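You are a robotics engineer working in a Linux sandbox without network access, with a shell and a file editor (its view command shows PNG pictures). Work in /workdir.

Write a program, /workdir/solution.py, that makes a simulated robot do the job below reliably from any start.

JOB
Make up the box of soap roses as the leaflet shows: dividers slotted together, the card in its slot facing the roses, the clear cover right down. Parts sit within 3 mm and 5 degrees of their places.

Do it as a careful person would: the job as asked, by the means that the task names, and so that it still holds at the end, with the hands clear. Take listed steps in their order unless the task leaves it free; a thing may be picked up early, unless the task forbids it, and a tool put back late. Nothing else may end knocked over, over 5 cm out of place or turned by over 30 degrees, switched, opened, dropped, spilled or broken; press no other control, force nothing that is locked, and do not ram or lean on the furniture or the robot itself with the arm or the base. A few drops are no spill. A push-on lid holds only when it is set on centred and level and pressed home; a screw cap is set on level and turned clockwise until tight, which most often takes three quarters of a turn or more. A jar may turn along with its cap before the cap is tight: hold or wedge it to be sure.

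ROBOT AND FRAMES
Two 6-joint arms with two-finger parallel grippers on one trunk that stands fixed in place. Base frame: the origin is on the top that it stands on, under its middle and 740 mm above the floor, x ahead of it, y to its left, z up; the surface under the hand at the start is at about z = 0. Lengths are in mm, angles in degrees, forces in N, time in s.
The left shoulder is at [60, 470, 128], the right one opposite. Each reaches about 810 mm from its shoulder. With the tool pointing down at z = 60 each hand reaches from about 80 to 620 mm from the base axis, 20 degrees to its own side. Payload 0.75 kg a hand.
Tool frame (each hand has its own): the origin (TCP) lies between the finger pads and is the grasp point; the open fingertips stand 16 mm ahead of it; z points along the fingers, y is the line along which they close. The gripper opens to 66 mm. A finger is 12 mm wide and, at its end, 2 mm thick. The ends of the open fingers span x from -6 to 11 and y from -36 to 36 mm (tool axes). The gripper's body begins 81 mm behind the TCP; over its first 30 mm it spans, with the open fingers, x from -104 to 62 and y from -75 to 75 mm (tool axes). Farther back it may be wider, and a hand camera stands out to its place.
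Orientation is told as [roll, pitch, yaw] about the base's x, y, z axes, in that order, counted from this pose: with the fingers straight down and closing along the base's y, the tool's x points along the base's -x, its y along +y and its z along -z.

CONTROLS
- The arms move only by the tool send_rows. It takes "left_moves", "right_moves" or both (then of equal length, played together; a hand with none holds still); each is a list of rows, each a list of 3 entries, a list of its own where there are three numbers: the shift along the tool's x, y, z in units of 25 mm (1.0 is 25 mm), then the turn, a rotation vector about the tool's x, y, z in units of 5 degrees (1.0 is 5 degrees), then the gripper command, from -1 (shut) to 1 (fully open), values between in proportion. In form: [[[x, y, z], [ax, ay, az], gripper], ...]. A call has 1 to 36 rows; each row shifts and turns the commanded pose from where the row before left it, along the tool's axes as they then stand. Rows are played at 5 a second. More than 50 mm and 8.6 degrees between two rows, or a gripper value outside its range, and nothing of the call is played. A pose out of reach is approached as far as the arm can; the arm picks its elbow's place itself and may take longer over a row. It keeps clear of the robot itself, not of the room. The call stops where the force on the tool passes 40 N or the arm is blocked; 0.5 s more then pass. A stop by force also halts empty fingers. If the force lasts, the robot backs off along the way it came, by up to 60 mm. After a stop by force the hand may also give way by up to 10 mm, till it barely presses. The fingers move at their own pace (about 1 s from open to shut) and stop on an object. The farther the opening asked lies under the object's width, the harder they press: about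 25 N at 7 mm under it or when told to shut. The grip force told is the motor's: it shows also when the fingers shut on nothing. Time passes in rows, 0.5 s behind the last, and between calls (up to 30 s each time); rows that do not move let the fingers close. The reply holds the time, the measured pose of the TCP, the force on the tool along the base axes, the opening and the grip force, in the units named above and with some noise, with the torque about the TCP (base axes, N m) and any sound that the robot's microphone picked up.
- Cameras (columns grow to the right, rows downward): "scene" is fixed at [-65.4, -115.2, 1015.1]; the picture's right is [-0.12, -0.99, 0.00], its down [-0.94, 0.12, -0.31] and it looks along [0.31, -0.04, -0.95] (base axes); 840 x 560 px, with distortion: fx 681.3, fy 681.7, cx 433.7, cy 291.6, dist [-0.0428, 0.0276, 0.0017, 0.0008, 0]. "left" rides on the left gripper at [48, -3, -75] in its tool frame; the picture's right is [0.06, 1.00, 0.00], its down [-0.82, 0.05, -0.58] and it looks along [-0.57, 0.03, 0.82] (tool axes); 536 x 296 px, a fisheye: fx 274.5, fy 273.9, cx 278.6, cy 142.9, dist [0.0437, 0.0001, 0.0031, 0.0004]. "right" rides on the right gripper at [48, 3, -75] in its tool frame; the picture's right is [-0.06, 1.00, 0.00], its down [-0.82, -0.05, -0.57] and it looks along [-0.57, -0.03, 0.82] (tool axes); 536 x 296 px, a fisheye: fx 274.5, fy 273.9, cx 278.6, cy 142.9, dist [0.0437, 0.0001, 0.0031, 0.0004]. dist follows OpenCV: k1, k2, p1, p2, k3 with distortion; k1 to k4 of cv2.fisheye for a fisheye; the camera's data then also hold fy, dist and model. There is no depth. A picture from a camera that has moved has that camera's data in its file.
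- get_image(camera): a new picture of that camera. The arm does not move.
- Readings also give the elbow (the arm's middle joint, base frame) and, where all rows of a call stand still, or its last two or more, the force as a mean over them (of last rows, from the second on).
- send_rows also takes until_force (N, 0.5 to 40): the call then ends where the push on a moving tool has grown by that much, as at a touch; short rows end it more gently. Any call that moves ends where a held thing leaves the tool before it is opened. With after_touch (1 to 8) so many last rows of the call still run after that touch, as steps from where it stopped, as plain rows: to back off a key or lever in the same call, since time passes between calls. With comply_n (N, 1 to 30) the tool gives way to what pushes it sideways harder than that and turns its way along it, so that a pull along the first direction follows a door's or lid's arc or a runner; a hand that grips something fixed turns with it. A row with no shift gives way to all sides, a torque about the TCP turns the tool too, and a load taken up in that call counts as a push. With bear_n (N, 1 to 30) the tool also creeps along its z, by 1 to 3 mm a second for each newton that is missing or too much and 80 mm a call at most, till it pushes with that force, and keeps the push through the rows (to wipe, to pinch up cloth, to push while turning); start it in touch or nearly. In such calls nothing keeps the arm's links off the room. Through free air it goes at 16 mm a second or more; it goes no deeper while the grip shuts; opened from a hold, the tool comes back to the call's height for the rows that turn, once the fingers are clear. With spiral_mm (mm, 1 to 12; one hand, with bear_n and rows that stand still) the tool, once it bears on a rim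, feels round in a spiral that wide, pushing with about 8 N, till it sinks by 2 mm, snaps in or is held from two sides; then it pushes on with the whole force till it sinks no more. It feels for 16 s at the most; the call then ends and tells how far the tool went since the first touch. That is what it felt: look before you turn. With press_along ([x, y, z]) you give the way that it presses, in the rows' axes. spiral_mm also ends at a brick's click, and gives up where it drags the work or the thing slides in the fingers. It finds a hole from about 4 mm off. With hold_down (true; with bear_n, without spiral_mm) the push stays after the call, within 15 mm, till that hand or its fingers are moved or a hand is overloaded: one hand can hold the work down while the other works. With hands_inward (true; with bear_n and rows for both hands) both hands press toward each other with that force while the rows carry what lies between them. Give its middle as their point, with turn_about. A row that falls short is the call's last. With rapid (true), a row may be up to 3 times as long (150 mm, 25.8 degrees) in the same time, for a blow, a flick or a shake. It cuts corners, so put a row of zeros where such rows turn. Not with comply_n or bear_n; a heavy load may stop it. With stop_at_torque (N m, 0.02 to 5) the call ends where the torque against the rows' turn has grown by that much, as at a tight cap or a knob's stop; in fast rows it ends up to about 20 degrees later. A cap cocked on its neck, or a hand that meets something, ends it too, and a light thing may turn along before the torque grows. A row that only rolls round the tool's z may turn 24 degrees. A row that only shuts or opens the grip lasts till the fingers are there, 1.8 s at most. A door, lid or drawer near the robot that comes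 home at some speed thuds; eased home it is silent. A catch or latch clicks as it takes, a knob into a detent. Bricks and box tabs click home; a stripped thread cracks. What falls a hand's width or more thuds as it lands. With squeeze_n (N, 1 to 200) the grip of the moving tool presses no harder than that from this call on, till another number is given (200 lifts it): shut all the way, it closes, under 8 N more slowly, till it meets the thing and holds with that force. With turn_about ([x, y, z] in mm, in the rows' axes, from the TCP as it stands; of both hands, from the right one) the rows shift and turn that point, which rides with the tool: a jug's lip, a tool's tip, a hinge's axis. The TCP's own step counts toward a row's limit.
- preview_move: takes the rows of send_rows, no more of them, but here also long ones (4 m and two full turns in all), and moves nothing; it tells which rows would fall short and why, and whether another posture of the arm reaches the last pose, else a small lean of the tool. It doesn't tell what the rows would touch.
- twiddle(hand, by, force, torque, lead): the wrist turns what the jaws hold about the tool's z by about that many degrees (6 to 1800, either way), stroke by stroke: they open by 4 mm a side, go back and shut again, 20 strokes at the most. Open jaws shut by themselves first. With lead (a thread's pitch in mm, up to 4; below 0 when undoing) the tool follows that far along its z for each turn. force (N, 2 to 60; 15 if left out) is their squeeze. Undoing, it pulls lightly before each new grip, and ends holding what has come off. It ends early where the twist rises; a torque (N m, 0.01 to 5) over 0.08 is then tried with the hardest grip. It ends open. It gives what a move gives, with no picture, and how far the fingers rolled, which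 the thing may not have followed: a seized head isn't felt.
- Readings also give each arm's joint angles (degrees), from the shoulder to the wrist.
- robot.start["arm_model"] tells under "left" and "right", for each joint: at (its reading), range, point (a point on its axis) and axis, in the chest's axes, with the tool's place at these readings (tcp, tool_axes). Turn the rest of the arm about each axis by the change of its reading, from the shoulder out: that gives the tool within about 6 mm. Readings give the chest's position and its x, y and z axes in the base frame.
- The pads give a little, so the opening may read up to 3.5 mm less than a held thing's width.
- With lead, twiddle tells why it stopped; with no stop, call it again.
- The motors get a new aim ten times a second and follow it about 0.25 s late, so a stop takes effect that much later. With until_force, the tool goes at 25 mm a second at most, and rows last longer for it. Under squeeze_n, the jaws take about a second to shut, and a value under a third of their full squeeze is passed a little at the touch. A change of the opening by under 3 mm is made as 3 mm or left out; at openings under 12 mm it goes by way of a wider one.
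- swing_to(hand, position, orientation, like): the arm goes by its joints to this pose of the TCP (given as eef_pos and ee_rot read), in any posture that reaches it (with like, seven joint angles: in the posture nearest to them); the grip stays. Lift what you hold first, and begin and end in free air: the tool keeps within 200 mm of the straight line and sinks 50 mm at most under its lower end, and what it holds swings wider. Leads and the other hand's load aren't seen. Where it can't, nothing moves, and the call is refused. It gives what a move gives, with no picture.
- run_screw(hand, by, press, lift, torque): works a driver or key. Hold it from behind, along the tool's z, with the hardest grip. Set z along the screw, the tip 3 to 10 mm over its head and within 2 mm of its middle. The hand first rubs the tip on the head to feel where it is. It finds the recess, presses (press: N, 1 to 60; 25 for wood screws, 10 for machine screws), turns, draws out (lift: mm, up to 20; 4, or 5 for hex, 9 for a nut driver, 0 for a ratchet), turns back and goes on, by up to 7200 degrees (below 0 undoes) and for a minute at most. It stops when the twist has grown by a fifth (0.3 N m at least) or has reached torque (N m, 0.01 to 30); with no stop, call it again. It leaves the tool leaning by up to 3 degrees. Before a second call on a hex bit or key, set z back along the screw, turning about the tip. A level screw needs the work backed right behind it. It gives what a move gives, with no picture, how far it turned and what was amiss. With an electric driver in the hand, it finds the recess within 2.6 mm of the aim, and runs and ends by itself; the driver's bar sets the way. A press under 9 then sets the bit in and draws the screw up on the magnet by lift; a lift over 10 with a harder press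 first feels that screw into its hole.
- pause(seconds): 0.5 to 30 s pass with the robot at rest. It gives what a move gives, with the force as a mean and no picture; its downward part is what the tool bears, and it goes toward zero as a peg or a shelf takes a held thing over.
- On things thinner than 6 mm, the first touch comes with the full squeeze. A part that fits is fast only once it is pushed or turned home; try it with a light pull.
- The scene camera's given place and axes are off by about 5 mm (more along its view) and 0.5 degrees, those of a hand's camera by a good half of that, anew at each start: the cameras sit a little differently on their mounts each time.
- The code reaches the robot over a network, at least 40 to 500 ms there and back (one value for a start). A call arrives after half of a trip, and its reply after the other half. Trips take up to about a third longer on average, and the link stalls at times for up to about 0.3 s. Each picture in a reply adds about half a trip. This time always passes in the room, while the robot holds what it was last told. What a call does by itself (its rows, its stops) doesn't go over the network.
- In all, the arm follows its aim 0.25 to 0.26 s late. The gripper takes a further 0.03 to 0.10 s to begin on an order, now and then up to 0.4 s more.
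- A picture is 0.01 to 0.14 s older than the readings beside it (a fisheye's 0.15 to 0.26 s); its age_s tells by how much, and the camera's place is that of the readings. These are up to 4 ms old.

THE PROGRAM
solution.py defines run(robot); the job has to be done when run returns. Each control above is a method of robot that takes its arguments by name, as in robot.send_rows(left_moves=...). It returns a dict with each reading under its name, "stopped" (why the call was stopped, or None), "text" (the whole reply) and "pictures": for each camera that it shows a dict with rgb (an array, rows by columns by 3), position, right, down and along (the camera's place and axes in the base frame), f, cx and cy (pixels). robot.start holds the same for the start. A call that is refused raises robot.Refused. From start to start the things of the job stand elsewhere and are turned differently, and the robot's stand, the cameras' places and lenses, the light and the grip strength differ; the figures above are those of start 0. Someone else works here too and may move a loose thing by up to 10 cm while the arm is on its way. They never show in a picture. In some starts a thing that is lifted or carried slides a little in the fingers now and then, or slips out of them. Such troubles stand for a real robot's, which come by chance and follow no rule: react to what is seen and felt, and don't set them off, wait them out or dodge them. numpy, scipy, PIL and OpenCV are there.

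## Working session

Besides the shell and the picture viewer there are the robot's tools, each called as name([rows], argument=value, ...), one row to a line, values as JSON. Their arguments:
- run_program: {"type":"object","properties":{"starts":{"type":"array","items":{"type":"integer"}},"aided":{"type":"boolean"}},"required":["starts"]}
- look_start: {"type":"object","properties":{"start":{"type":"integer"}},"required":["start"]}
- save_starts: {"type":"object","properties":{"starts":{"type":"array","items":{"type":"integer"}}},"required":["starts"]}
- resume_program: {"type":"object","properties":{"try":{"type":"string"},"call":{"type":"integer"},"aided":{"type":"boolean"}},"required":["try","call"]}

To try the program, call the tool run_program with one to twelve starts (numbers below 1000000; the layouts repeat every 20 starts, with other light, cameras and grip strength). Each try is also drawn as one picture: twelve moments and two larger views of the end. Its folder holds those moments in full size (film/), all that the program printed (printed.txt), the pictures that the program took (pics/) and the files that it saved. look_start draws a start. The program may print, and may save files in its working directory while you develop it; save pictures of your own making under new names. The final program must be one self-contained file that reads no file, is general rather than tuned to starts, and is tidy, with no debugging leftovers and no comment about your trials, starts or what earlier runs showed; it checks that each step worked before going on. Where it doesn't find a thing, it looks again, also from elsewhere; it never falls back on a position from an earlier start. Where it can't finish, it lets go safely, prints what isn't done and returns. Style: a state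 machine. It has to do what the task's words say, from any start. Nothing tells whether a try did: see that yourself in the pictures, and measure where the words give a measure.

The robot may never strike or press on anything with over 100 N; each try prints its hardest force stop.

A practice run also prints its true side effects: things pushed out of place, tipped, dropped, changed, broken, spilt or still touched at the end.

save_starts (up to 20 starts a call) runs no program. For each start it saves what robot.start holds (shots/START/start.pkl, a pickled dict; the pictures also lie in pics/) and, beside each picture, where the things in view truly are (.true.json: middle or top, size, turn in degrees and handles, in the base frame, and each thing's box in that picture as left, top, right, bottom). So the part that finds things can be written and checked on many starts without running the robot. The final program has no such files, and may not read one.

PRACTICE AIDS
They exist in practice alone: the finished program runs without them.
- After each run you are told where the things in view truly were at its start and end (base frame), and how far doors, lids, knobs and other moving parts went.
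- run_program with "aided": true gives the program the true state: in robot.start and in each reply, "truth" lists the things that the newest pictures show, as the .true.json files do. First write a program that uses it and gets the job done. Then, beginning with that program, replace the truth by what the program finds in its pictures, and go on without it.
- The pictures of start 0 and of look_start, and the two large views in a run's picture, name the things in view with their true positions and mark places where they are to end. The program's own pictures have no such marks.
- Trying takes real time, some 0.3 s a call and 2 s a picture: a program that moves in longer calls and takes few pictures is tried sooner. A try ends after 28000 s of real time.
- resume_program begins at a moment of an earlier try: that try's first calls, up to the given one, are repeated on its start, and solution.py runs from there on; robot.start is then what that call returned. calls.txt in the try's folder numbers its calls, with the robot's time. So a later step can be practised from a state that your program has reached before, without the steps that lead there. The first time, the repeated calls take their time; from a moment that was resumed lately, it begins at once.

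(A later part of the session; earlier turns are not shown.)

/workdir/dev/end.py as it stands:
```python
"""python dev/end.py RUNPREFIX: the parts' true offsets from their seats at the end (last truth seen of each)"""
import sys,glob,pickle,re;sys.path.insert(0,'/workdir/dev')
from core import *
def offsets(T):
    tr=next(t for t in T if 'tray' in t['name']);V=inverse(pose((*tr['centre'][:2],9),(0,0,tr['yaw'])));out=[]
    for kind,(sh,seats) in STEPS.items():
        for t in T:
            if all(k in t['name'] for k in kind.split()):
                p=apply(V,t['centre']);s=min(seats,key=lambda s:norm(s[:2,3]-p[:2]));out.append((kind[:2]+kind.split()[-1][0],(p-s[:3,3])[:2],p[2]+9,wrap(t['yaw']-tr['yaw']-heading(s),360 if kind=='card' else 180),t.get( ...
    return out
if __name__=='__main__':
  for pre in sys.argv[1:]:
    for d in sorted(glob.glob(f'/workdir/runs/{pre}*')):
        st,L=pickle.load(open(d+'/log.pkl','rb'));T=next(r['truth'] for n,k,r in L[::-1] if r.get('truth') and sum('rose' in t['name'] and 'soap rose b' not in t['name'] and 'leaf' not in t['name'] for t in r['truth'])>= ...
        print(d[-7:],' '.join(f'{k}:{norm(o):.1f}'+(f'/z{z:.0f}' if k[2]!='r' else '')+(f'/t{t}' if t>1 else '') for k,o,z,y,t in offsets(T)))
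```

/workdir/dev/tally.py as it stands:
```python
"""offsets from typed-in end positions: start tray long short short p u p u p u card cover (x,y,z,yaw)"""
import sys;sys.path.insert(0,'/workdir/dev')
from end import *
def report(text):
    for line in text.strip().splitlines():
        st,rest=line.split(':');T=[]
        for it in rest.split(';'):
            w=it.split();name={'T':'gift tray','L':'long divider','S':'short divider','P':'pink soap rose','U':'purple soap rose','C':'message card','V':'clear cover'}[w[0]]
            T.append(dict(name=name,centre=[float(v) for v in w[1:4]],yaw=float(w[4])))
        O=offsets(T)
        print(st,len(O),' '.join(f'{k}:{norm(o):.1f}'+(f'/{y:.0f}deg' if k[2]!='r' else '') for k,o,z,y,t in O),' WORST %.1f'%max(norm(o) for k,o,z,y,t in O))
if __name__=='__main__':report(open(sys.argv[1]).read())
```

run_program(starts=[412,413,414,415,416,417,418,419,421,423,428,431])

```text
start 412: the program ran to its end; ended at 1006 s after 501 calls; force stops 0; side effects: none; picture: runs/033_start412/film.png
truly, at the start (base frame, mm): gift tray middle [260.0, -139.0, 27.0], turned -16.0 degrees; long divider middle [442.0, -141.0, 23.0], turned -91.0 degrees; short divider middle [401.0, 10.0, 23.0], turned -1.0 degrees; short divider middle [402.0, 60.0, 23.0], turned -1.0 degrees; pink soap rose middle [246.0, 14.0, 30.0], turned -91.0 degrees; purple soap rose middle [248.0, 84.0, 29.0], turned -41.0 degrees; pink soap rose middle [250.0, 154.0, 30.0], turned 9.0 degrees; purple soap rose middle [320.0, 152.0, 29.0], turned 59.0 degrees; pink soap rose middle [455.0, 149.0, 30.0], turned 109.0 degrees; purple soap rose middle [388.0, 151.0, 29.0], turned 159.0 degrees; message card middle [435.0, -356.0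, 38.0], turned -91.0 degrees; clear cover middle [296.0, -421.0, 52.0], turned -146.0 degrees; soap rose board middle [337.0, -138.0, 9.0], turned -91.0 degrees; soap rose leaflet middle [609.0, -159.0, 133.0], turned -90.0 degrees; kraft stock box middle [688.0, 204.0, 23.0], turned -88.0 degrees; kraft stock box middle [688.0, 296.0, 23.0], turned -94.0 degrees
truly, at the end (base frame, mm): gift tray middle [263.0, -140.0, 27.0], turned -16.0 degrees; long divider middle [262.0, -143.0, 33.0], turned 163.0 degrees; short divider middle [292.0, -152.0, 33.0], turned 74.0 degrees; short divider middle [232.0, -134.0, 33.0], turned -106.0 degrees; pink soap rose middle [331.0, -131.0, 40.0], turned -69.0 degrees; purple soap rose middle [271.0, -112.0, 39.0], turned -63.0 degrees; pink soap rose middle [212.0, -94.0, 39.0], turned -51.0 degrees; purple soap rose middle [313.0, -192.0, 39.0], turned -10.0 degrees; pink soap rose middle [253.0, -174.0, 40.0], turned 46.0 degrees; purple soap rose middle [193.0, -156.0, 39.0], turned 7.0 degrees; message card middle [281.0, -77.0, 48.0], turned -17.0 degrees; clear cover middle [263.0, -141.0, 62.0], turned 163.0 degrees; soap rose board middle [337.0, -138.0, 9.0], turned -91.0 degrees
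The box is made up.

start 413: the program ran to its end; ended at 1007 s after 524 calls; force stops 0; side effects: none; picture: runs/033_start413/film.png
truly, at the start (base frame, mm): gift tray middle [293.0, -189.0, 27.0], turned -88.0 degrees; long divider middle [462.0, -158.0, 23.0], turned -88.0 degrees; short divider middle [412.0, -9.0, 23.0], turned 2.0 degrees; short divider middle [410.0, 41.0, 23.0], turned 2.0 degrees; pink soap rose middle [257.0, -14.0, 30.0], turned -88.0 degrees; purple soap rose middle [254.0, 56.0, 29.0], turned -38.0 degrees; pink soap rose middle [252.0, 125.0, 30.0], turned 12.0 degrees; purple soap rose middle [322.0, 128.0, 29.0], turned 62.0 degrees; pink soap rose middle [457.0, 132.0, 30.0], turned 112.0 degrees; purple soap rose middle [390.0, 130.0, 29.0], turned 162.0 degrees; message card middle [468.0, -373.0, 38.0], turned -88.0 degrees; clear cover middle [319.0, -472.0, 52.0], turned -125.0 degrees; soap rose board middle [357.0, -161.0, 9.0], turned -88.0 degrees; soap rose leaflet middle [622.0, -110.0, 133.0], turned -89.0 degrees; kraft stock box middle [688.0, 204.0, 23.0], turned -88.0 degrees; kraft stock box middle [688.0, 296.0, 23.0], turned -94.0 degrees
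truly, at the end (base frame, mm): gift tray middle [294.0, -189.0, 27.0], turned -88.0 degrees; long divider middle [291.0, -189.0, 33.0], turned 92.0 degrees; short divider middle [292.0, -220.0, 33.0], turned 2.0 degrees; short divider middle [289.0, -157.0, 33.0], turned 2.0 degrees; pink soap rose middle [259.0, -190.0, 40.0], turned -40.0 degrees; purple soap rose middle [262.0, -254.0, 39.0], turned -7.0 degrees; pink soap rose middle [325.0, -250.0, 40.0], turned -178.0 degrees; purple soap rose middle [324.0, -187.0, 39.0], turned 49.0 degrees; pink soap rose middle [320.0, -124.0, 40.0], turned -39.0 degrees; purple soap rose middle [256.0, -127.0, 39.0], turned 119.0 degrees; message card middle [358.0, -187.0, 48.0], turned -87.0 degrees; clear cover middle [295.0, -188.0, 62.0], turned 92.0 degrees; soap rose board middle [356.0, -163.0, 9.0], turned -88.0 degrees
The box is made up.

start 414: the program ran to its end; ended at 933 s after 481 calls; force stops 0; side effects: none; picture: runs/033_start414/film.png
truly, at the start (base frame, mm): gift tray middle [282.0, -201.0, 27.0], turned 27.0 degrees; long divider middle [458.0, -168.0, 23.0], turned -89.0 degrees; short divider middle [411.0, -18.0, 23.0], turned 1.0 degrees; short divider middle [410.0, 32.0, 23.0], turned 1.0 degrees; pink soap rose middle [256.0, -20.0, 30.0], turned -89.0 degrees; purple soap rose middle [255.0, 50.0, 29.0], turned -39.0 degrees; pink soap rose middle [254.0, 120.0, 30.0], turned 11.0 degrees; purple soap rose middle [324.0, 121.0, 29.0], turned 61.0 degrees; pink soap rose middle [460.0, 137.0, 30.0], turned 7.0 degrees; purple soap rose middle [392.0, 121.0, 29.0], turned 161.0 degrees; message card middle [459.0, -383.0, 38.0], turned -89.0 degrees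; clear cover middle [331.0, -404.0, 52.0], turned 1.0 degrees; soap rose board middle [353.0, -169.0, 9.0], turned -89.0 degrees; soap rose leaflet middle [611.0, -131.0, 133.0], turned -90.0 degrees; kraft stock box middle [688.0, 204.0, 23.0], turned -88.0 degrees
truly, at the end (base frame, mm): gift tray middle [282.0, -203.0, 27.0], turned 28.0 degrees; long divider middle [283.0, -206.0, 33.0], turned -152.0 degrees; short divider middle [255.0, -220.0, 33.0], turned 118.0 degrees; short divider middle [311.0, -191.0, 33.0], turned 118.0 degrees; pink soap rose middle [324.0, -147.0, 39.0], turned -16.0 degrees; purple soap rose middle [354.0, -205.0, 39.0], turned 121.0 degrees; pink soap rose middle [212.0, -206.0, 39.0], turned -66.0 degrees; purple soap rose middle [270.0, -178.0, 39.0], turned 164.0 degrees; pink soap rose middle [297.0, -234.0, 40.0], turned -10.0 degrees; purple soap rose middle [242.0, -263.0, 39.0], turned -36.0 degrees; message card middle [253.0, -147.0, 48.0], turned 28.0 degrees; clear cover middle [282.0, -203.0, 62.0], turned 28.0 degrees; soap rose board middle [352.0, -170.0, 9.0], turned -89.0 degrees
The box is made up.

start 415: the program ran to its end; ended at 1195 s after 567 calls; force stops 0; side effects: none; picture: runs/033_start415/film.png
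truly, at the start (base frame, mm): gift tray middle [224.0, -132.0, 27.0], turned -149.0 degrees; long divider middle [411.0, -110.0, 23.0], turned -89.0 degrees; short divider middle [364.0, 39.0, 23.0], turned 1.0 degrees; short divider middle [363.0, 89.0, 23.0], turned 1.0 degrees; pink soap rose middle [209.0, 37.0, 30.0], turned -89.0 degrees; purple soap rose middle [208.0, 107.0, 29.0], turned -39.0 degrees; pink soap rose middle [207.0, 177.0, 30.0], turned 11.0 degrees; purple soap rose middle [277.0, 178.0, 29.0], turned 61.0 degrees; pink soap rose middle [412.0, 180.0, 30.0], turned 111.0 degrees; purple soap rose middle [345.0, 179.0, 29.0], turned 161.0 degrees; message card middle [412.0, -325.0, 38.0], turned -89.0 degrees; clear cover middle [284.0, -347.0, 52.0], turned 1.0 degrees; soap rose board middle [306.0, -112.0, 9.0], turned -89.0 degrees; soap rose leaflet middle [567.0, -148.0, 133.0], turned -91.0 degrees; kraft stock box middle [638.0, 254.0, 23.0], turned -88.0 degrees; kraft stock box middle [638.0, 346.0, 23.0], turned -94.0 degrees
truly, at the end (base frame, mm): gift tray middle [226.0, -132.0, 27.0], turned -149.0 degrees; long divider middle [225.0, -130.0, 33.0], turned -149.0 degrees; short divider middle [198.0, -146.0, 33.0], turned -59.0 degrees; short divider middle [252.0, -113.0, 33.0], turned -59.0 degrees; pink soap rose middle [295.0, -125.0, 40.0], turned -103.0 degrees; purple soap rose middle [154.0, -135.0, 39.0], turned -128.0 degrees; pink soap rose middle [208.0, -103.0, 40.0], turned 177.0 degrees; purple soap rose middle [242.0, -157.0, 39.0], turned 152.0 degrees; pink soap rose middle [189.0, -191.0, 39.0], turned 95.0 degrees; purple soap rose middle [262.0, -70.0, 39.0], turned 58.0 degrees; message card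 middle [259.0, -187.0, 48.0], turned -149.0 degrees; clear cover middle [226.0, -133.0, 62.0], turned 31.0 degrees; soap rose board middle [306.0, -112.0, 9.0], turned -89.0 degrees
The box is made up.

start 416: the program ran to its end; ended at 922 s after 490 calls; force stops 0; side effects: none; picture: runs/033_start416/film.png
truly, at the start (base frame, mm): gift tray middle [277.0, -76.0, 27.0], turned -178.0 degrees; long divider middle [450.0, -99.0, 23.0], turned -89.0 degrees; short divider middle [403.0, 50.0, 23.0], turned 1.0 degrees; short divider middle [402.0, 100.0, 23.0], turned 1.0 degrees; pink soap rose middle [248.0, 48.0, 30.0], turned -89.0 degrees; purple soap rose middle [247.0, 118.0, 29.0], turned -39.0 degrees; pink soap rose middle [245.0, 188.0, 30.0], turned 11.0 degrees; purple soap rose middle [315.0, 189.0, 29.0], turned 61.0 degrees; pink soap rose middle [450.0, 191.0, 30.0], turned 111.0 degrees; purple soap rose middle [383.0, 190.0, 29.0], turned 161.0 degrees; message card middle [453.0, -314.0, 38.0], turned -89.0 degrees; clear cover middle [307.0, -422.0, 51.0], turned -37.0 degrees; soap rose board middle [346.0, -101.0, 9.0], turned -89.0 degrees; soap rose leaflet middle [603.0, -96.0, 133.0], turned -88.0 degrees; kraft stock box middle [688.0, 254.0, 23.0], turned -88.0 degrees; kraft stock box middle [688.0, 346.0, 23.0], turned -94.0 degrees
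truly, at the end (base frame, mm): gift tray middle [280.0, -80.0, 27.0], turned -178.0 degrees; long divider middle [280.0, -76.0, 33.0], turned -178.0 degrees; short divider middle [249.0, -77.0, 33.0], turned -88.0 degrees; short divider middle [311.0, -75.0, 33.0], turned -88.0 degrees; pink soap rose middle [345.0, -105.0, 40.0], turned -58.0 degrees; purple soap rose middle [282.0, -107.0, 39.0], turned -147.0 degrees; pink soap rose middle [218.0, -111.0, 39.0], turned -35.0 degrees; purple soap rose middle [344.0, -43.0, 39.0], turned 18.0 degrees; pink soap rose middle [279.0, -44.0, 40.0], turned -24.0 degrees; purple soap rose middle [217.0, -47.0, 39.0], turned -60.0 degrees; message card middle [282.0, -145.0, 48.0], turned -178.0 degrees; clear cover middle [279.0, -80.0, 62.0], turned 2.0 degrees; soap rose board middle [346.0, -100.0, 9.0], turned -89.0 degrees
The box is made up.

start 417: the program ran to its end; ended at 1031 s after 530 calls; force stops 0; side effects: none; picture: runs/033_start417/film.png
truly, at the start (base frame, mm): gift tray middle [326.0, -192.0, 27.0], turned -72.0 degrees; long divider middle [453.0, -170.0, 23.0], turned -91.0 degrees; short divider middle [412.0, -19.0, 23.0], turned -1.0 degrees; short divider middle [413.0, 31.0, 23.0], turned -1.0 degrees; pink soap rose middle [257.0, -15.0, 30.0], turned -91.0 degrees; purple soap rose middle [259.0, 55.0, 29.0], turned -41.0 degrees; pink soap rose middle [260.0, 125.0, 30.0], turned 9.0 degrees; purple soap rose middle [330.0, 123.0, 29.0], turned 59.0 degrees; pink soap rose middle [465.0, 120.0, 30.0], turned 109.0 degrees; purple soap rose middle [398.0, 122.0, 29.0], turned 159.0 degrees; message card middle [446.0, -385.0, 38.0], turned -91.0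 degrees; clear cover middle [317.0, -401.0, 52.0], turned -1.0 degrees; soap rose board middle [348.0, -167.0, 9.0], turned -91.0 degrees; soap rose leaflet middle [611.0, -141.0, 133.0], turned -88.0 degrees; kraft stock box middle [688.0, 204.0, 23.0], turned -88.0 degrees; kraft stock box middle [688.0, 296.0, 23.0], turned -94.0 degrees
truly, at the end (base frame, mm): gift tray middle [330.0, -190.0, 27.0], turned -72.0 degrees; long divider middle [327.0, -191.0, 33.0], turned 108.0 degrees; short divider middle [318.0, -161.0, 33.0], turned 18.0 degrees; short divider middle [337.0, -221.0, 33.0], turned 18.0 degrees; pink soap rose middle [339.0, -122.0, 40.0], turned -28.0 degrees; purple soap rose middle [279.0, -141.0, 39.0], turned -83.0 degrees; pink soap rose middle [377.0, -242.0, 40.0], turned 87.0 degrees; purple soap rose middle [358.0, -179.0, 39.0], turned 55.0 degrees; pink soap rose middle [298.0, -201.0, 40.0], turned -102.0 degrees; purple soap rose middle [316.0, -261.0, 39.0], turned 138.0 degrees; message card middle [392.0, -170.0, 48.0], turned -72.0 degrees; clear cover middle [331.0, -191.0, 62.0], turned -72.0 degrees; soap rose board middle [348.0, -168.0, 9.0], turned -91.0 degrees
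The box is made up.

start 418: the program ran to its end; ended at 966 s after 497 calls; force stops 0; side effects: none; picture: runs/033_start418/film.png
truly, at the start (base frame, mm): gift tray middle [327.0, -168.0, 27.0], turned -93.0 degrees; long divider middle [456.0, -137.0, 23.0], turned -90.0 degrees; short divider middle [412.0, 14.0, 23.0], turned 0.0 degrees; short divider middle [413.0, 64.0, 23.0], turned 0.0 degrees; pink soap rose middle [257.0, 15.0, 30.0], turned -90.0 degrees; purple soap rose middle [258.0, 85.0, 29.0], turned -40.0 degrees; pink soap rose middle [259.0, 155.0, 30.0], turned 10.0 degrees; purple soap rose middle [329.0, 154.0, 29.0], turned 60.0 degrees; pink soap rose middle [464.0, 153.0, 30.0], turned 110.0 degrees; purple soap rose middle [397.0, 154.0, 29.0], turned 160.0 degrees; message card middle [453.0, -352.0, 38.0], turned -90.0 degrees; clear cover middle [324.0, -371.0, 52.0], turned 0.0 degrees; soap rose board middle [351.0, -136.0, 9.0], turned -90.0 degrees; soap rose leaflet middle [613.0, -113.0, 133.0], turned -90.0 degrees; kraft stock box middle [688.0, 254.0, 23.0], turned -88.0 degrees
truly, at the end (base frame, mm): gift tray middle [330.0, -167.0, 27.0], turned -93.0 degrees; long divider middle [328.0, -167.0, 33.0], turned 87.0 degrees; short divider middle [326.0, -199.0, 33.0], turned -3.0 degrees; short divider middle [329.0, -136.0, 33.0], turned -3.0 degrees; pink soap rose middle [363.0, -105.0, 40.0], turned -48.0 degrees; purple soap rose middle [359.0, -167.0, 39.0], turned -74.0 degrees; pink soap rose middle [357.0, -230.0, 40.0], turned -36.0 degrees; purple soap rose middle [299.0, -103.0, 39.0], turned 14.0 degrees; pink soap rose middle [297.0, -164.0, 40.0], turned -30.0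 degrees; purple soap rose middle [293.0, -228.0, 39.0], turned 111.0 degrees; message card middle [396.0, -171.0, 48.0], turned -93.0 degrees; clear cover middle [331.0, -167.0, 62.0], turned -93.0 degrees; soap rose board middle [351.0, -136.0, 9.0], turned -90.0 degrees
The box is made up.

start 419: the program ran to its end; ended at 1071 s after 528 calls; force stops 0; side effects: none; picture: runs/033_start419/film.png
truly, at the start (base frame, mm): gift tray middle [298.0, -150.0, 27.0], turned -90.0 degrees; long divider middle [445.0, -150.0, 23.0], turned -90.0 degrees; short divider middle [400.0, 0.0, 23.0], turned 0.0 degrees; short divider middle [400.0, 50.0, 23.0], turned 0.0 degrees; pink soap rose middle [245.0, 0.0, 30.0], turned -90.0 degrees; purple soap rose middle [245.0, 70.0, 29.0], turned -40.0 degrees; pink soap rose middle [245.0, 140.0, 30.0], turned 10.0 degrees; purple soap rose middle [315.0, 140.0, 29.0], turned 60.0 degrees; pink soap rose middle [450.0, 140.0, 30.0], turned 110.0 degrees; purple soap rose middle [383.0, 140.0, 29.0], turned 160.0 degrees; message card middle [444.0, -365.0, 38.0], turned -90.0 degrees; clear cover middle [294.0, -470.0, 52.0], turned -124.0 degrees; soap rose board middle [340.0, -150.0, 9.0], turned -90.0 degrees; soap rose leaflet middle [620.0, -220.0, 133.0], turned -90.0 degrees; kraft stock box middle [688.0, 204.0, 23.0], turned -88.0 degrees
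truly, at the end (base frame, mm): gift tray middle [302.0, -145.0, 27.0], turned -90.0 degrees; long divider middle [299.0, -145.0, 33.0], turned -90.0 degrees; short divider middle [299.0, -114.0, 33.0], turned 1.0 degrees; short divider middle [299.0, -176.0, 33.0], turned 0.0 degrees; pink soap rose middle [331.0, -82.0, 40.0], turned 53.0 degrees; purple soap rose middle [331.0, -145.0, 39.0], turned 145.0 degrees; pink soap rose middle [331.0, -208.0, 40.0], turned -26.0 degrees; purple soap rose middle [266.0, -82.0, 39.0], turned 15.0 degrees; pink soap rose middle [267.0, -145.0, 40.0], turned -114.0 degrees; purple soap rose middle [268.0, -208.0, 39.0], turned 116.0 degrees; message card middle [368.0, -144.0, 48.0], turned -90.0 degrees; clear cover middle [303.0, -145.0, 62.0], turned 90.0 degrees; soap rose board middle [340.0, -150.0, 9.0], turned -90.0 degrees
The box is made up.

start 421: the program ran to its end; ended at 1359 s after 687 calls; force stops 0; side effects: none; picture: runs/033_start421/film.png
truly, at the start (base frame, mm): gift tray middle [267.0, -125.0, 27.0], turned 40.0 degrees; long divider middle [450.0, -85.0, 23.0], turned -92.0 degrees; short divider middle [410.0, 66.0, 23.0], turned -2.0 degrees; short divider middle [412.0, 116.0, 23.0], turned -2.0 degrees; pink soap rose middle [255.0, 72.0, 30.0], turned -92.0 degrees; purple soap rose middle [258.0, 141.0, 29.0], turned -42.0 degrees; pink soap rose middle [260.0, 211.0, 30.0], turned 8.0 degrees; purple soap rose middle [330.0, 209.0, 29.0], turned 58.0 degrees; pink soap rose middle [465.0, 204.0, 30.0], turned 108.0 degrees; purple soap rose middle [398.0, 207.0, 29.0], turned 158.0 degrees; message card middle [441.0, -300.0, 38.0], turned -92.0 degrees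; clear cover middle [298.0, -368.0, 52.0], turned 180.0 degrees; soap rose board middle [345.0, -82.0, 9.0], turned -92.0 degrees; soap rose leaflet middle [613.0, -53.0, 133.0], turned -89.0 degrees; kraft stock box middle [688.0, 304.0, 23.0], turned -88.0 degrees; kraft stock box middle [688.0, 396.0, 23.0], turned -94.0 degrees
truly, at the end (base frame, mm): gift tray middle [271.0, -128.0, 27.0], turned 40.0 degrees; long divider middle [273.0, -130.0, 33.0], turned 40.0 degrees; short divider middle [296.0, -110.0, 33.0], turned -50.0 degrees; short divider middle [249.0, -150.0, 33.0], turned -50.0 degrees; pink soap rose middle [204.0, -147.0, 39.0], turned -140.0 degrees; purple soap rose middle [251.0, -107.0, 39.0], turned 153.0 degrees; pink soap rose middle [301.0, -64.0, 39.0], turned -80.0 degrees; purple soap rose middle [244.0, -195.0, 39.0], turned 56.0 degrees; pink soap rose middle [292.0, -154.0, 40.0], turned 47.0 degrees; purple soap rose middle [340.0, -113.0, 39.0], turned -110.0 degrees; message card middle [229.0, -79.0, 48.0], turned 40.0 degrees; clear cover middle [271.0, -126.0, 62.0], turned -140.0 degrees; soap rose board middle [345.0, -81.0, 9.0], turned -92.0 degrees
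The box is made up.

start 423: the program ran to its end; ended at 1022 s after 497 calls; force stops 0; side effects: none; picture: runs/033_start423/film.png
truly, at the start (base frame, mm): gift tray middle [278.0, -33.0, 27.0], turned -98.0 degrees; long divider middle [424.0, -53.0, 23.0], turned -98.0 degrees; short divider middle [400.0, 101.0, 23.0], turned -8.0 degrees; short divider middle [407.0, 151.0, 23.0], turned -8.0 degrees; pink soap rose middle [247.0, 123.0, 30.0], turned -98.0 degrees; purple soap rose middle [256.0, 192.0, 29.0], turned -48.0 degrees; pink soap rose middle [266.0, 262.0, 30.0], turned 2.0 degrees; purple soap rose middle [336.0, 252.0, 29.0], turned 52.0 degrees; pink soap rose middle [469.0, 233.0, 30.0], turned 102.0 degrees; purple soap rose middle [403.0, 242.0, 29.0], turned 152.0 degrees; message card middle [393.0, -266.0, 38.0], turned -98.0 degrees; clear cover middle [240.0, -287.0, 52.0], turned 78.0 degrees; soap rose board middle [320.0, -39.0, 9.0], turned -98.0 degrees; soap rose leaflet middle [620.0, -38.0, 133.0], turned -88.0 degrees
truly, at the end (base frame, mm): gift tray middle [279.0, -36.0, 27.0], turned -98.0 degrees; long divider middle [276.0, -35.0, 33.0], turned -98.0 degrees; short divider middle [272.0, -67.0, 33.0], turned -8.0 degrees; short divider middle [280.0, -4.0, 33.0], turned 172.0 degrees; pink soap rose middle [298.0, -102.0, 40.0], turned -32.0 degrees; purple soap rose middle [308.0, -39.0, 39.0], turned 97.0 degrees; pink soap rose middle [315.0, 21.0, 40.0], turned 42.0 degrees; purple soap rose middle [236.0, -93.0, 39.0], turned 169.0 degrees; pink soap rose middle [244.0, -30.0, 40.0], turned 140.0 degrees; purple soap rose middle [252.0, 32.0, 39.0], turned -64.0 degrees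; message card middle [344.0, -45.0, 48.0], turned -98.0 degrees; clear cover middle [280.0, -35.0, 62.0], turned 82.0 degrees
The box is made up.

start 428: the program ran to its end; ended at 991 s after 503 calls; force stops 0; side effects: none; picture: runs/033_start428/film.png
truly, at the start (base frame, mm): gift tray middle [222.0, -41.0, 27.0], turned -171.0 degrees; long divider middle [396.0, -43.0, 23.0], turned -91.0 degrees; short divider middle [353.0, 107.0, 23.0], turned -1.0 degrees; short divider middle [354.0, 157.0, 23.0], turned -1.0 degrees; pink soap rose middle [198.0, 110.0, 30.0], turned -91.0 degrees; purple soap rose middle [199.0, 180.0, 29.0], turned -41.0 degrees; pink soap rose middle [200.0, 250.0, 30.0], turned 9.0 degrees; purple soap rose middle [270.0, 249.0, 29.0], turned 59.0 degrees; pink soap rose middle [405.0, 247.0, 30.0], turned 109.0 degrees; purple soap rose middle [338.0, 248.0, 29.0], turned 159.0 degrees; message card middle [392.0, -258.0, 38.0], turned -91.0 degrees; clear cover middle [208.0, -290.0, 52.0], turned -5.0 degrees; soap rose board middle [291.0, -42.0, 9.0], turned -91.0 degrees; soap rose leaflet middle [560.0, -80.0, 133.0], turned -92.0 degrees; kraft stock box middle [638.0, 304.0, 23.0], turned -88.0 degrees; kraft stock box middle [638.0, 396.0, 23.0], turned -94.0 degrees
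truly, at the end (base frame, mm): gift tray middle [220.0, -39.0, 27.0], turned -171.0 degrees; long divider middle [220.0, -36.0, 33.0], turned -171.0 degrees; short divider middle [250.0, -31.0, 33.0], turned -81.0 degrees; short divider middle [188.0, -41.0, 33.0], turned -81.0 degrees; pink soap rose middle [286.0, -57.0, 40.0], turned -21.0 degrees; purple soap rose middle [225.0, -68.0, 39.0], turned -82.0 degrees; pink soap rose middle [163.0, -78.0, 39.0], turned 154.0 degrees; purple soap rose middle [277.0, 6.0, 39.0], turned -65.0 degrees; pink soap rose middle [215.0, -4.0, 40.0], turned 72.0 degrees; purple soap rose middle [153.0, -14.0, 39.0], turned -144.0 degrees; message card middle [229.0, -104.0, 48.0], turned -171.0 degrees; clear cover middle [220.0, -40.0, 62.0], turned 9.0 degrees
The box is made up.

start 431: the program ran to its end; ended at 1106 s after 550 calls; force stops 0; side effects: none; picture: runs/033_start431/film.png
truly, at the start (base frame, mm): gift tray middle [311.0, -246.0, 27.0], turned -4.0 degrees; long divider middle [457.0, -147.0, 23.0], turned -90.0 degrees; short divider middle [412.0, 3.0, 23.0], turned 0.0 degrees; short divider middle [412.0, 53.0, 23.0], turned 0.0 degrees; pink soap rose middle [257.0, 3.0, 30.0], turned -90.0 degrees; purple soap rose middle [257.0, 73.0, 29.0], turned -40.0 degrees; pink soap rose middle [257.0, 143.0, 30.0], turned 10.0 degrees; purple soap rose middle [327.0, 143.0, 29.0], turned 60.0 degrees; pink soap rose middle [462.0, 143.0, 30.0], turned 110.0 degrees; purple soap rose middle [395.0, 143.0, 29.0], turned 160.0 degrees; message card middle [456.0, -362.0, 38.0], turned -90.0 degrees; clear cover middle [316.0, -451.0, 52.0], turned 171.0 degrees; soap rose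 board middle [352.0, -147.0, 9.0], turned -90.0 degrees; soap rose leaflet middle [606.0, -143.0, 133.0], turned -91.0 degrees; kraft stock box middle [688.0, 204.0, 23.0], turned -88.0 degrees; kraft stock box middle [688.0, 296.0, 23.0], turned -94.0 degrees
truly, at the end (base frame, mm): gift tray middle [316.0, -244.0, 27.0], turned -4.0 degrees; long divider middle [316.0, -246.0, 33.0], turned 176.0 degrees; short divider middle [285.0, -244.0, 33.0], turned 86.0 degrees; short divider middle [347.0, -249.0, 33.0], turned -94.0 degrees; pink soap rose middle [381.0, -219.0, 40.0], turned -49.0 degrees; purple soap rose middle [377.0, -283.0, 39.0], turned 30.0 degrees; pink soap rose middle [255.0, -210.0, 40.0], turned 65.0 degrees; purple soap rose middle [250.0, -274.0, 39.0], turned -167.0 degrees; pink soap rose middle [314.0, -279.0, 40.0], turned 162.0 degrees; purple soap rose middle [317.0, -215.0, 39.0], turned 98.0 degrees; message card middle [320.0, -178.0, 48.0], turned -4.0 degrees; clear cover middle [316.0, -244.0, 62.0], turned 176.0 degrees; soap rose board middle [352.0, -147.0, 9.0], turned -90.0 degrees
The box is made up.
```

```bash
cd /workdir && export OMP_NUM_THREADS=1 && cat > dev/r033.txt <<'EOF'
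412: T 263 -140 27 -16; L 262 -143 33 163; S 292 -152 33 74; S 232 -134 33 -106; P 331 -131 40 0; U 271 -112 39 0; P 212 -94 39 0; U 313 -192 39 0; P 253 -174 40 0; U 193 -156 39 0; C 281 -77 48 -17; V 263 -141 62 163
413: T 294 -189 27 -88; L 291 -189 33 92; S 292 -220 33 2; S 289 -157 33 2; P 259 -190 40 0; U 262 -254 39 0; P 325 -250 40 0; U 324 -187 39 0; P 320 -124 40 0; U 256 -127 39 0; C 358 -187 48 -87; V 295 -188 62 92
414: T 282 -203 27 28; L 283 -206 33 -152; S 255 -220 33 118; S 311 -191 33 118; P 324 -147 39 0; U 354 -205 39 0; P 212 -206 39 0; U 270 -178 39 0; P 297 -234 40 0; U 242 -263 39 0; C 253 -147 48 28; V 282 -203 62 28
415: T 226 -132 27 -149; L 225 -130 33 -149; S 198 -146 33 -59; S 252 -113 33 -59; P 295 -125 40 0; U 154 -135 39 0; P 208 -103 40 0; U 242 -157 39 0; P 189 -191 39 0; U 262 -70 39 0; C 259 -187 48 -149; V 226 -133 62 31
416: T 280 -80 27 -178; L 280 -76 33 -178; S 249 -77 33 -88; S 311 -75 33 -88; P 345 -105 40 0; U 282 -107 39 0; P 218 -111 39 0; U 344 -43 39 0; P 279 -44 40 0; U 217 -47 39 0; C 282 -145 48 -178; V 279 -80 62 2
417: T 330 -190 27 -72; L 327 -191 33 108; S 318 -161 33 18; S 337 -221 33 18; P 339 -122 40 0; U 279 -141 39 0; P 377 -242 40 0; U 358 -179 39 0; P 298 -201 40 0; U 316 -261 39 0; C 392 -170 48 -72; V 331 -191 62 -72
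418: T 330 -167 27 -93; L 328 -167 33 87; S 326 -199 33 -3; S 329 -136 33 -3; P 363 -105 40 0; U 359 -167 39 0; P 357 -230 40 0; U 299 -103 39 0; P 297 -164 40 0; U 293 -228 39 0; C 396 -171 48 -93; V 331 -167 62 -93
419: T 302 -145 27 -90; L 299 -145 33 -90; S 299 -114 33 1; S 299 -176 33 0; P 331 -82 40 0; U 331 -145 39 0; P 331 -208 40 0; U 266 -82 39 0; P 267 -145 40 0; U 268 -208 39 0; C 368 -144 48 -90; V 303 -145 62 90
421: T 271 -128 27 40; L 273 -130 33 40; S 296 -110 33 -50; S 249 -150 33 -50; P 204 -147 39 0; U 251 -107 39 0; P 301 -64 39 0; U 244 -195 39 0; P 292 -154 40 0; U 340 -113 39 0; C 229 -79 48 40; V 271 -126 62 -140
423: T 279 -36 27 -98; L 276 -35 33 -98; S 272 -67 33 -8; S 280 -4 33 172; P 298 -102 40 0; U 308 -39 39 0; P 315 21 40 0; U 236 -93 39 0; P 244 -30 40 0; U 252 32 39 0; C 344 -45 48 -98; V 280 -35 62 82
428: T 220 -39 27 -171; L 220 -36 33 -171; S 250 -31 33 -81; S 188 -41 33 -81; P 286 -57 40 0; U 225 -68 39 0; P 163 -78 39 0; U 277 6 39 0; P 215 -4 40 0; U 153 -14 39 0; C 229 -104 48 -171; V 220 -40 62 9
431: T 316 -244 27 -4; L 316 -246 33 176; S 285 -244 33 86; S 347 -249 33 -94; P 381 -219 40 0; U 377 -283 39 0; P 255 -210 40 0; U 250 -274 39 0; P 314 -279 40 0; U 317 -215 39 0; C 320 -178 48 -4; V 316 -244 62 176
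EOF
python dev/tally.py dev/r033.txt; cmp solution.py /tmp/solution_032.py && cmp solution.py runs/033_start431/solution.py && echo same; cat runs/03[23]_*/printed.txt | sort | uniq -c; cut -d' ' -f4- runs/03[23]_*/calls.txt | sort | uniq -c | sort -rn | head
```

```text
412 11 lod:0.2/-1deg shd:0.6/0deg shd:0.2/0deg cac:1.5/-1deg pir:1.6 pir:1.7 pir:0.5 pur:0.1 pur:1.3 pur:0.3 coc:1.0/-1deg  WORST 1.7
413 11 lod:0.1/0deg shd:0.6/0deg shd:1.1/0deg cac:0.2/1deg pir:0.2 pir:1.0 pir:1.3 pur:1.1 pur:1.4 pur:0.9 coc:1.4/0deg  WORST 1.4
414 11 lod:0.5/0deg shd:0.7/0deg shd:0.3/0deg cac:1.2/0deg pir:0.8 pir:1.2 pir:1.4 pur:0.7 pur:1.7 pur:0.9 coc:0.0/0deg  WORST 1.7
415 11 lod:0.8/0deg shd:0.6/0deg shd:0.6/0deg cac:0.1/0deg pir:0.6 pir:1.0 pir:2.7 pur:0.6 pur:1.1 pur:0.4 coc:1.0/0deg  WORST 2.7
416 11 lod:1.0/0deg shd:1.2/0deg shd:1.0/0deg cac:1.1/0deg pir:2.1 pir:0.2 pir:1.0 pur:2.2 pur:2.3 pur:1.2 coc:1.0/0deg  WORST 2.3
417 11 lod:0.2/0deg shd:0.6/0deg shd:0.2/0deg cac:1.2/0deg pir:1.2 pir:1.0 pir:1.3 pur:1.8 pur:2.1 pur:0.3 coc:1.4/0deg  WORST 2.1
418 11 lod:1.0/0deg shd:1.0/0deg shd:0.7/0deg cac:2.2/0deg pir:1.0 pir:2.0 pir:2.3 pur:1.5 pur:1.0 pur:1.3 coc:1.0/0deg  WORST 2.3
419 11 lod:0.0/0deg shd:0.5/1deg shd:0.5/0deg cac:2.2/0deg pir:0.0 pir:0.0 pir:0.0 pur:0.0 pur:1.0 pur:1.0 coc:1.0/0deg  WORST 2.2
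421 11 lod:0.3/0deg shd:1.1/0deg shd:0.6/0deg cac:0.9/0deg pir:0.7 pir:1.3 pir:1.7 pur:1.8 pur:1.3 pur:2.2 coc:2.0/0deg  WORST 2.2
423 11 lod:0.6/0deg shd:0.4/0deg shd:0.6/0deg cac:1.6/0deg pir:1.0 pir:2.0 pir:1.2 pur:1.1 pur:0.7 pur:1.3 coc:1.4/0deg  WORST 2.0
428 11 lod:0.5/0deg shd:0.7/0deg shd:0.4/0deg cac:2.1/0deg pir:1.1 pir:0.9 pir:0.6 pur:0.6 pur:0.6 pur:0.8 coc:1.0/0deg  WORST 2.1
431 11 lod:1.0/0deg shd:1.0/0deg shd:0.3/0deg cac:2.2/0deg pir:0.5 pir:0.7 pir:0.4 pur:0.7 pur:0.9 pur:1.0 coc:0.0/0deg  WORST 2.2
same
     24 The box is made up.
   9216 send_rows
   3239 get_image
```

View /workdir/runs/033_start421/film.png

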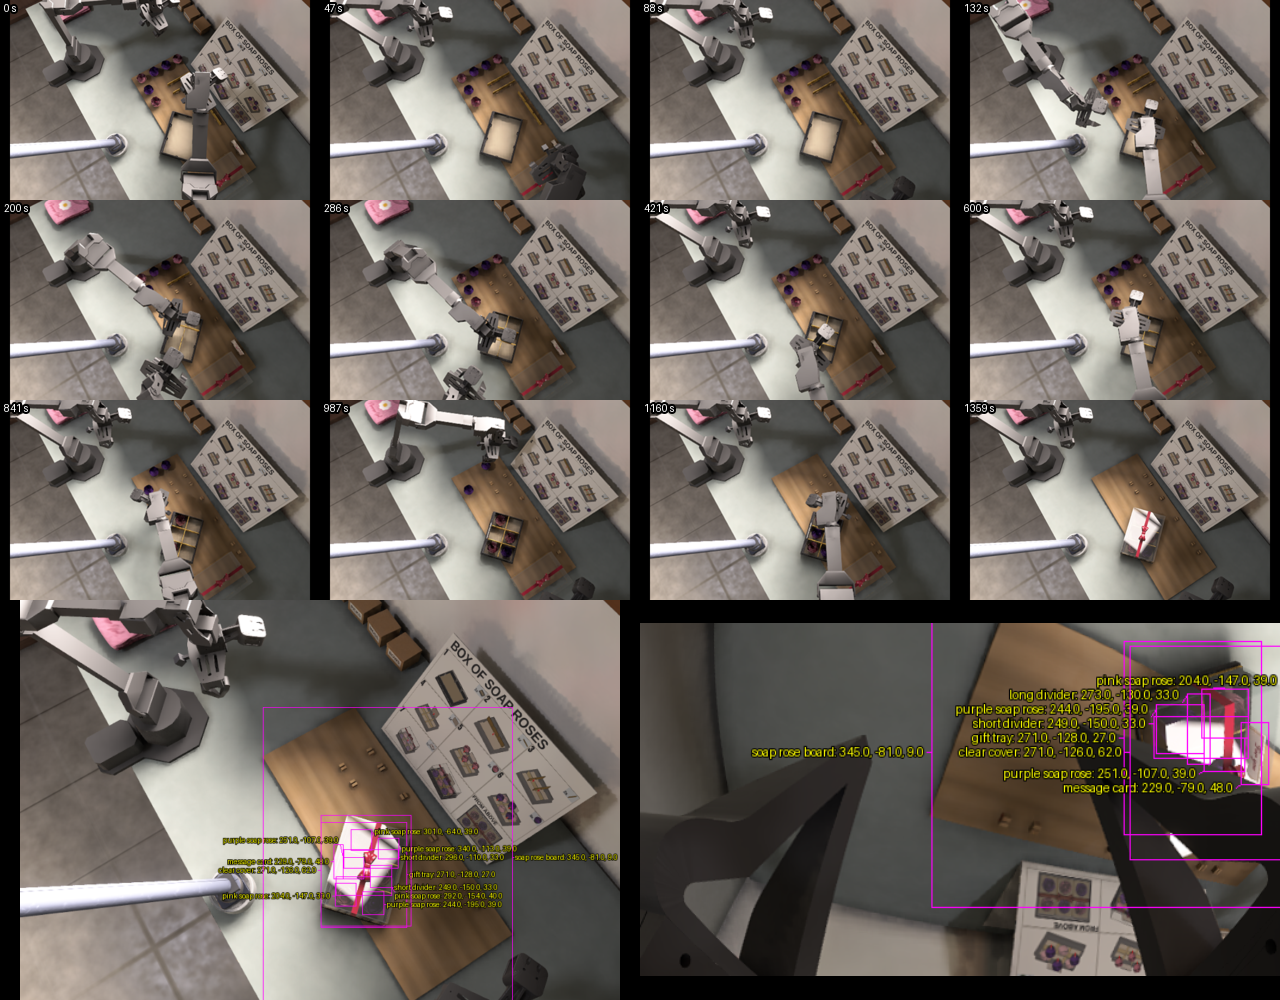

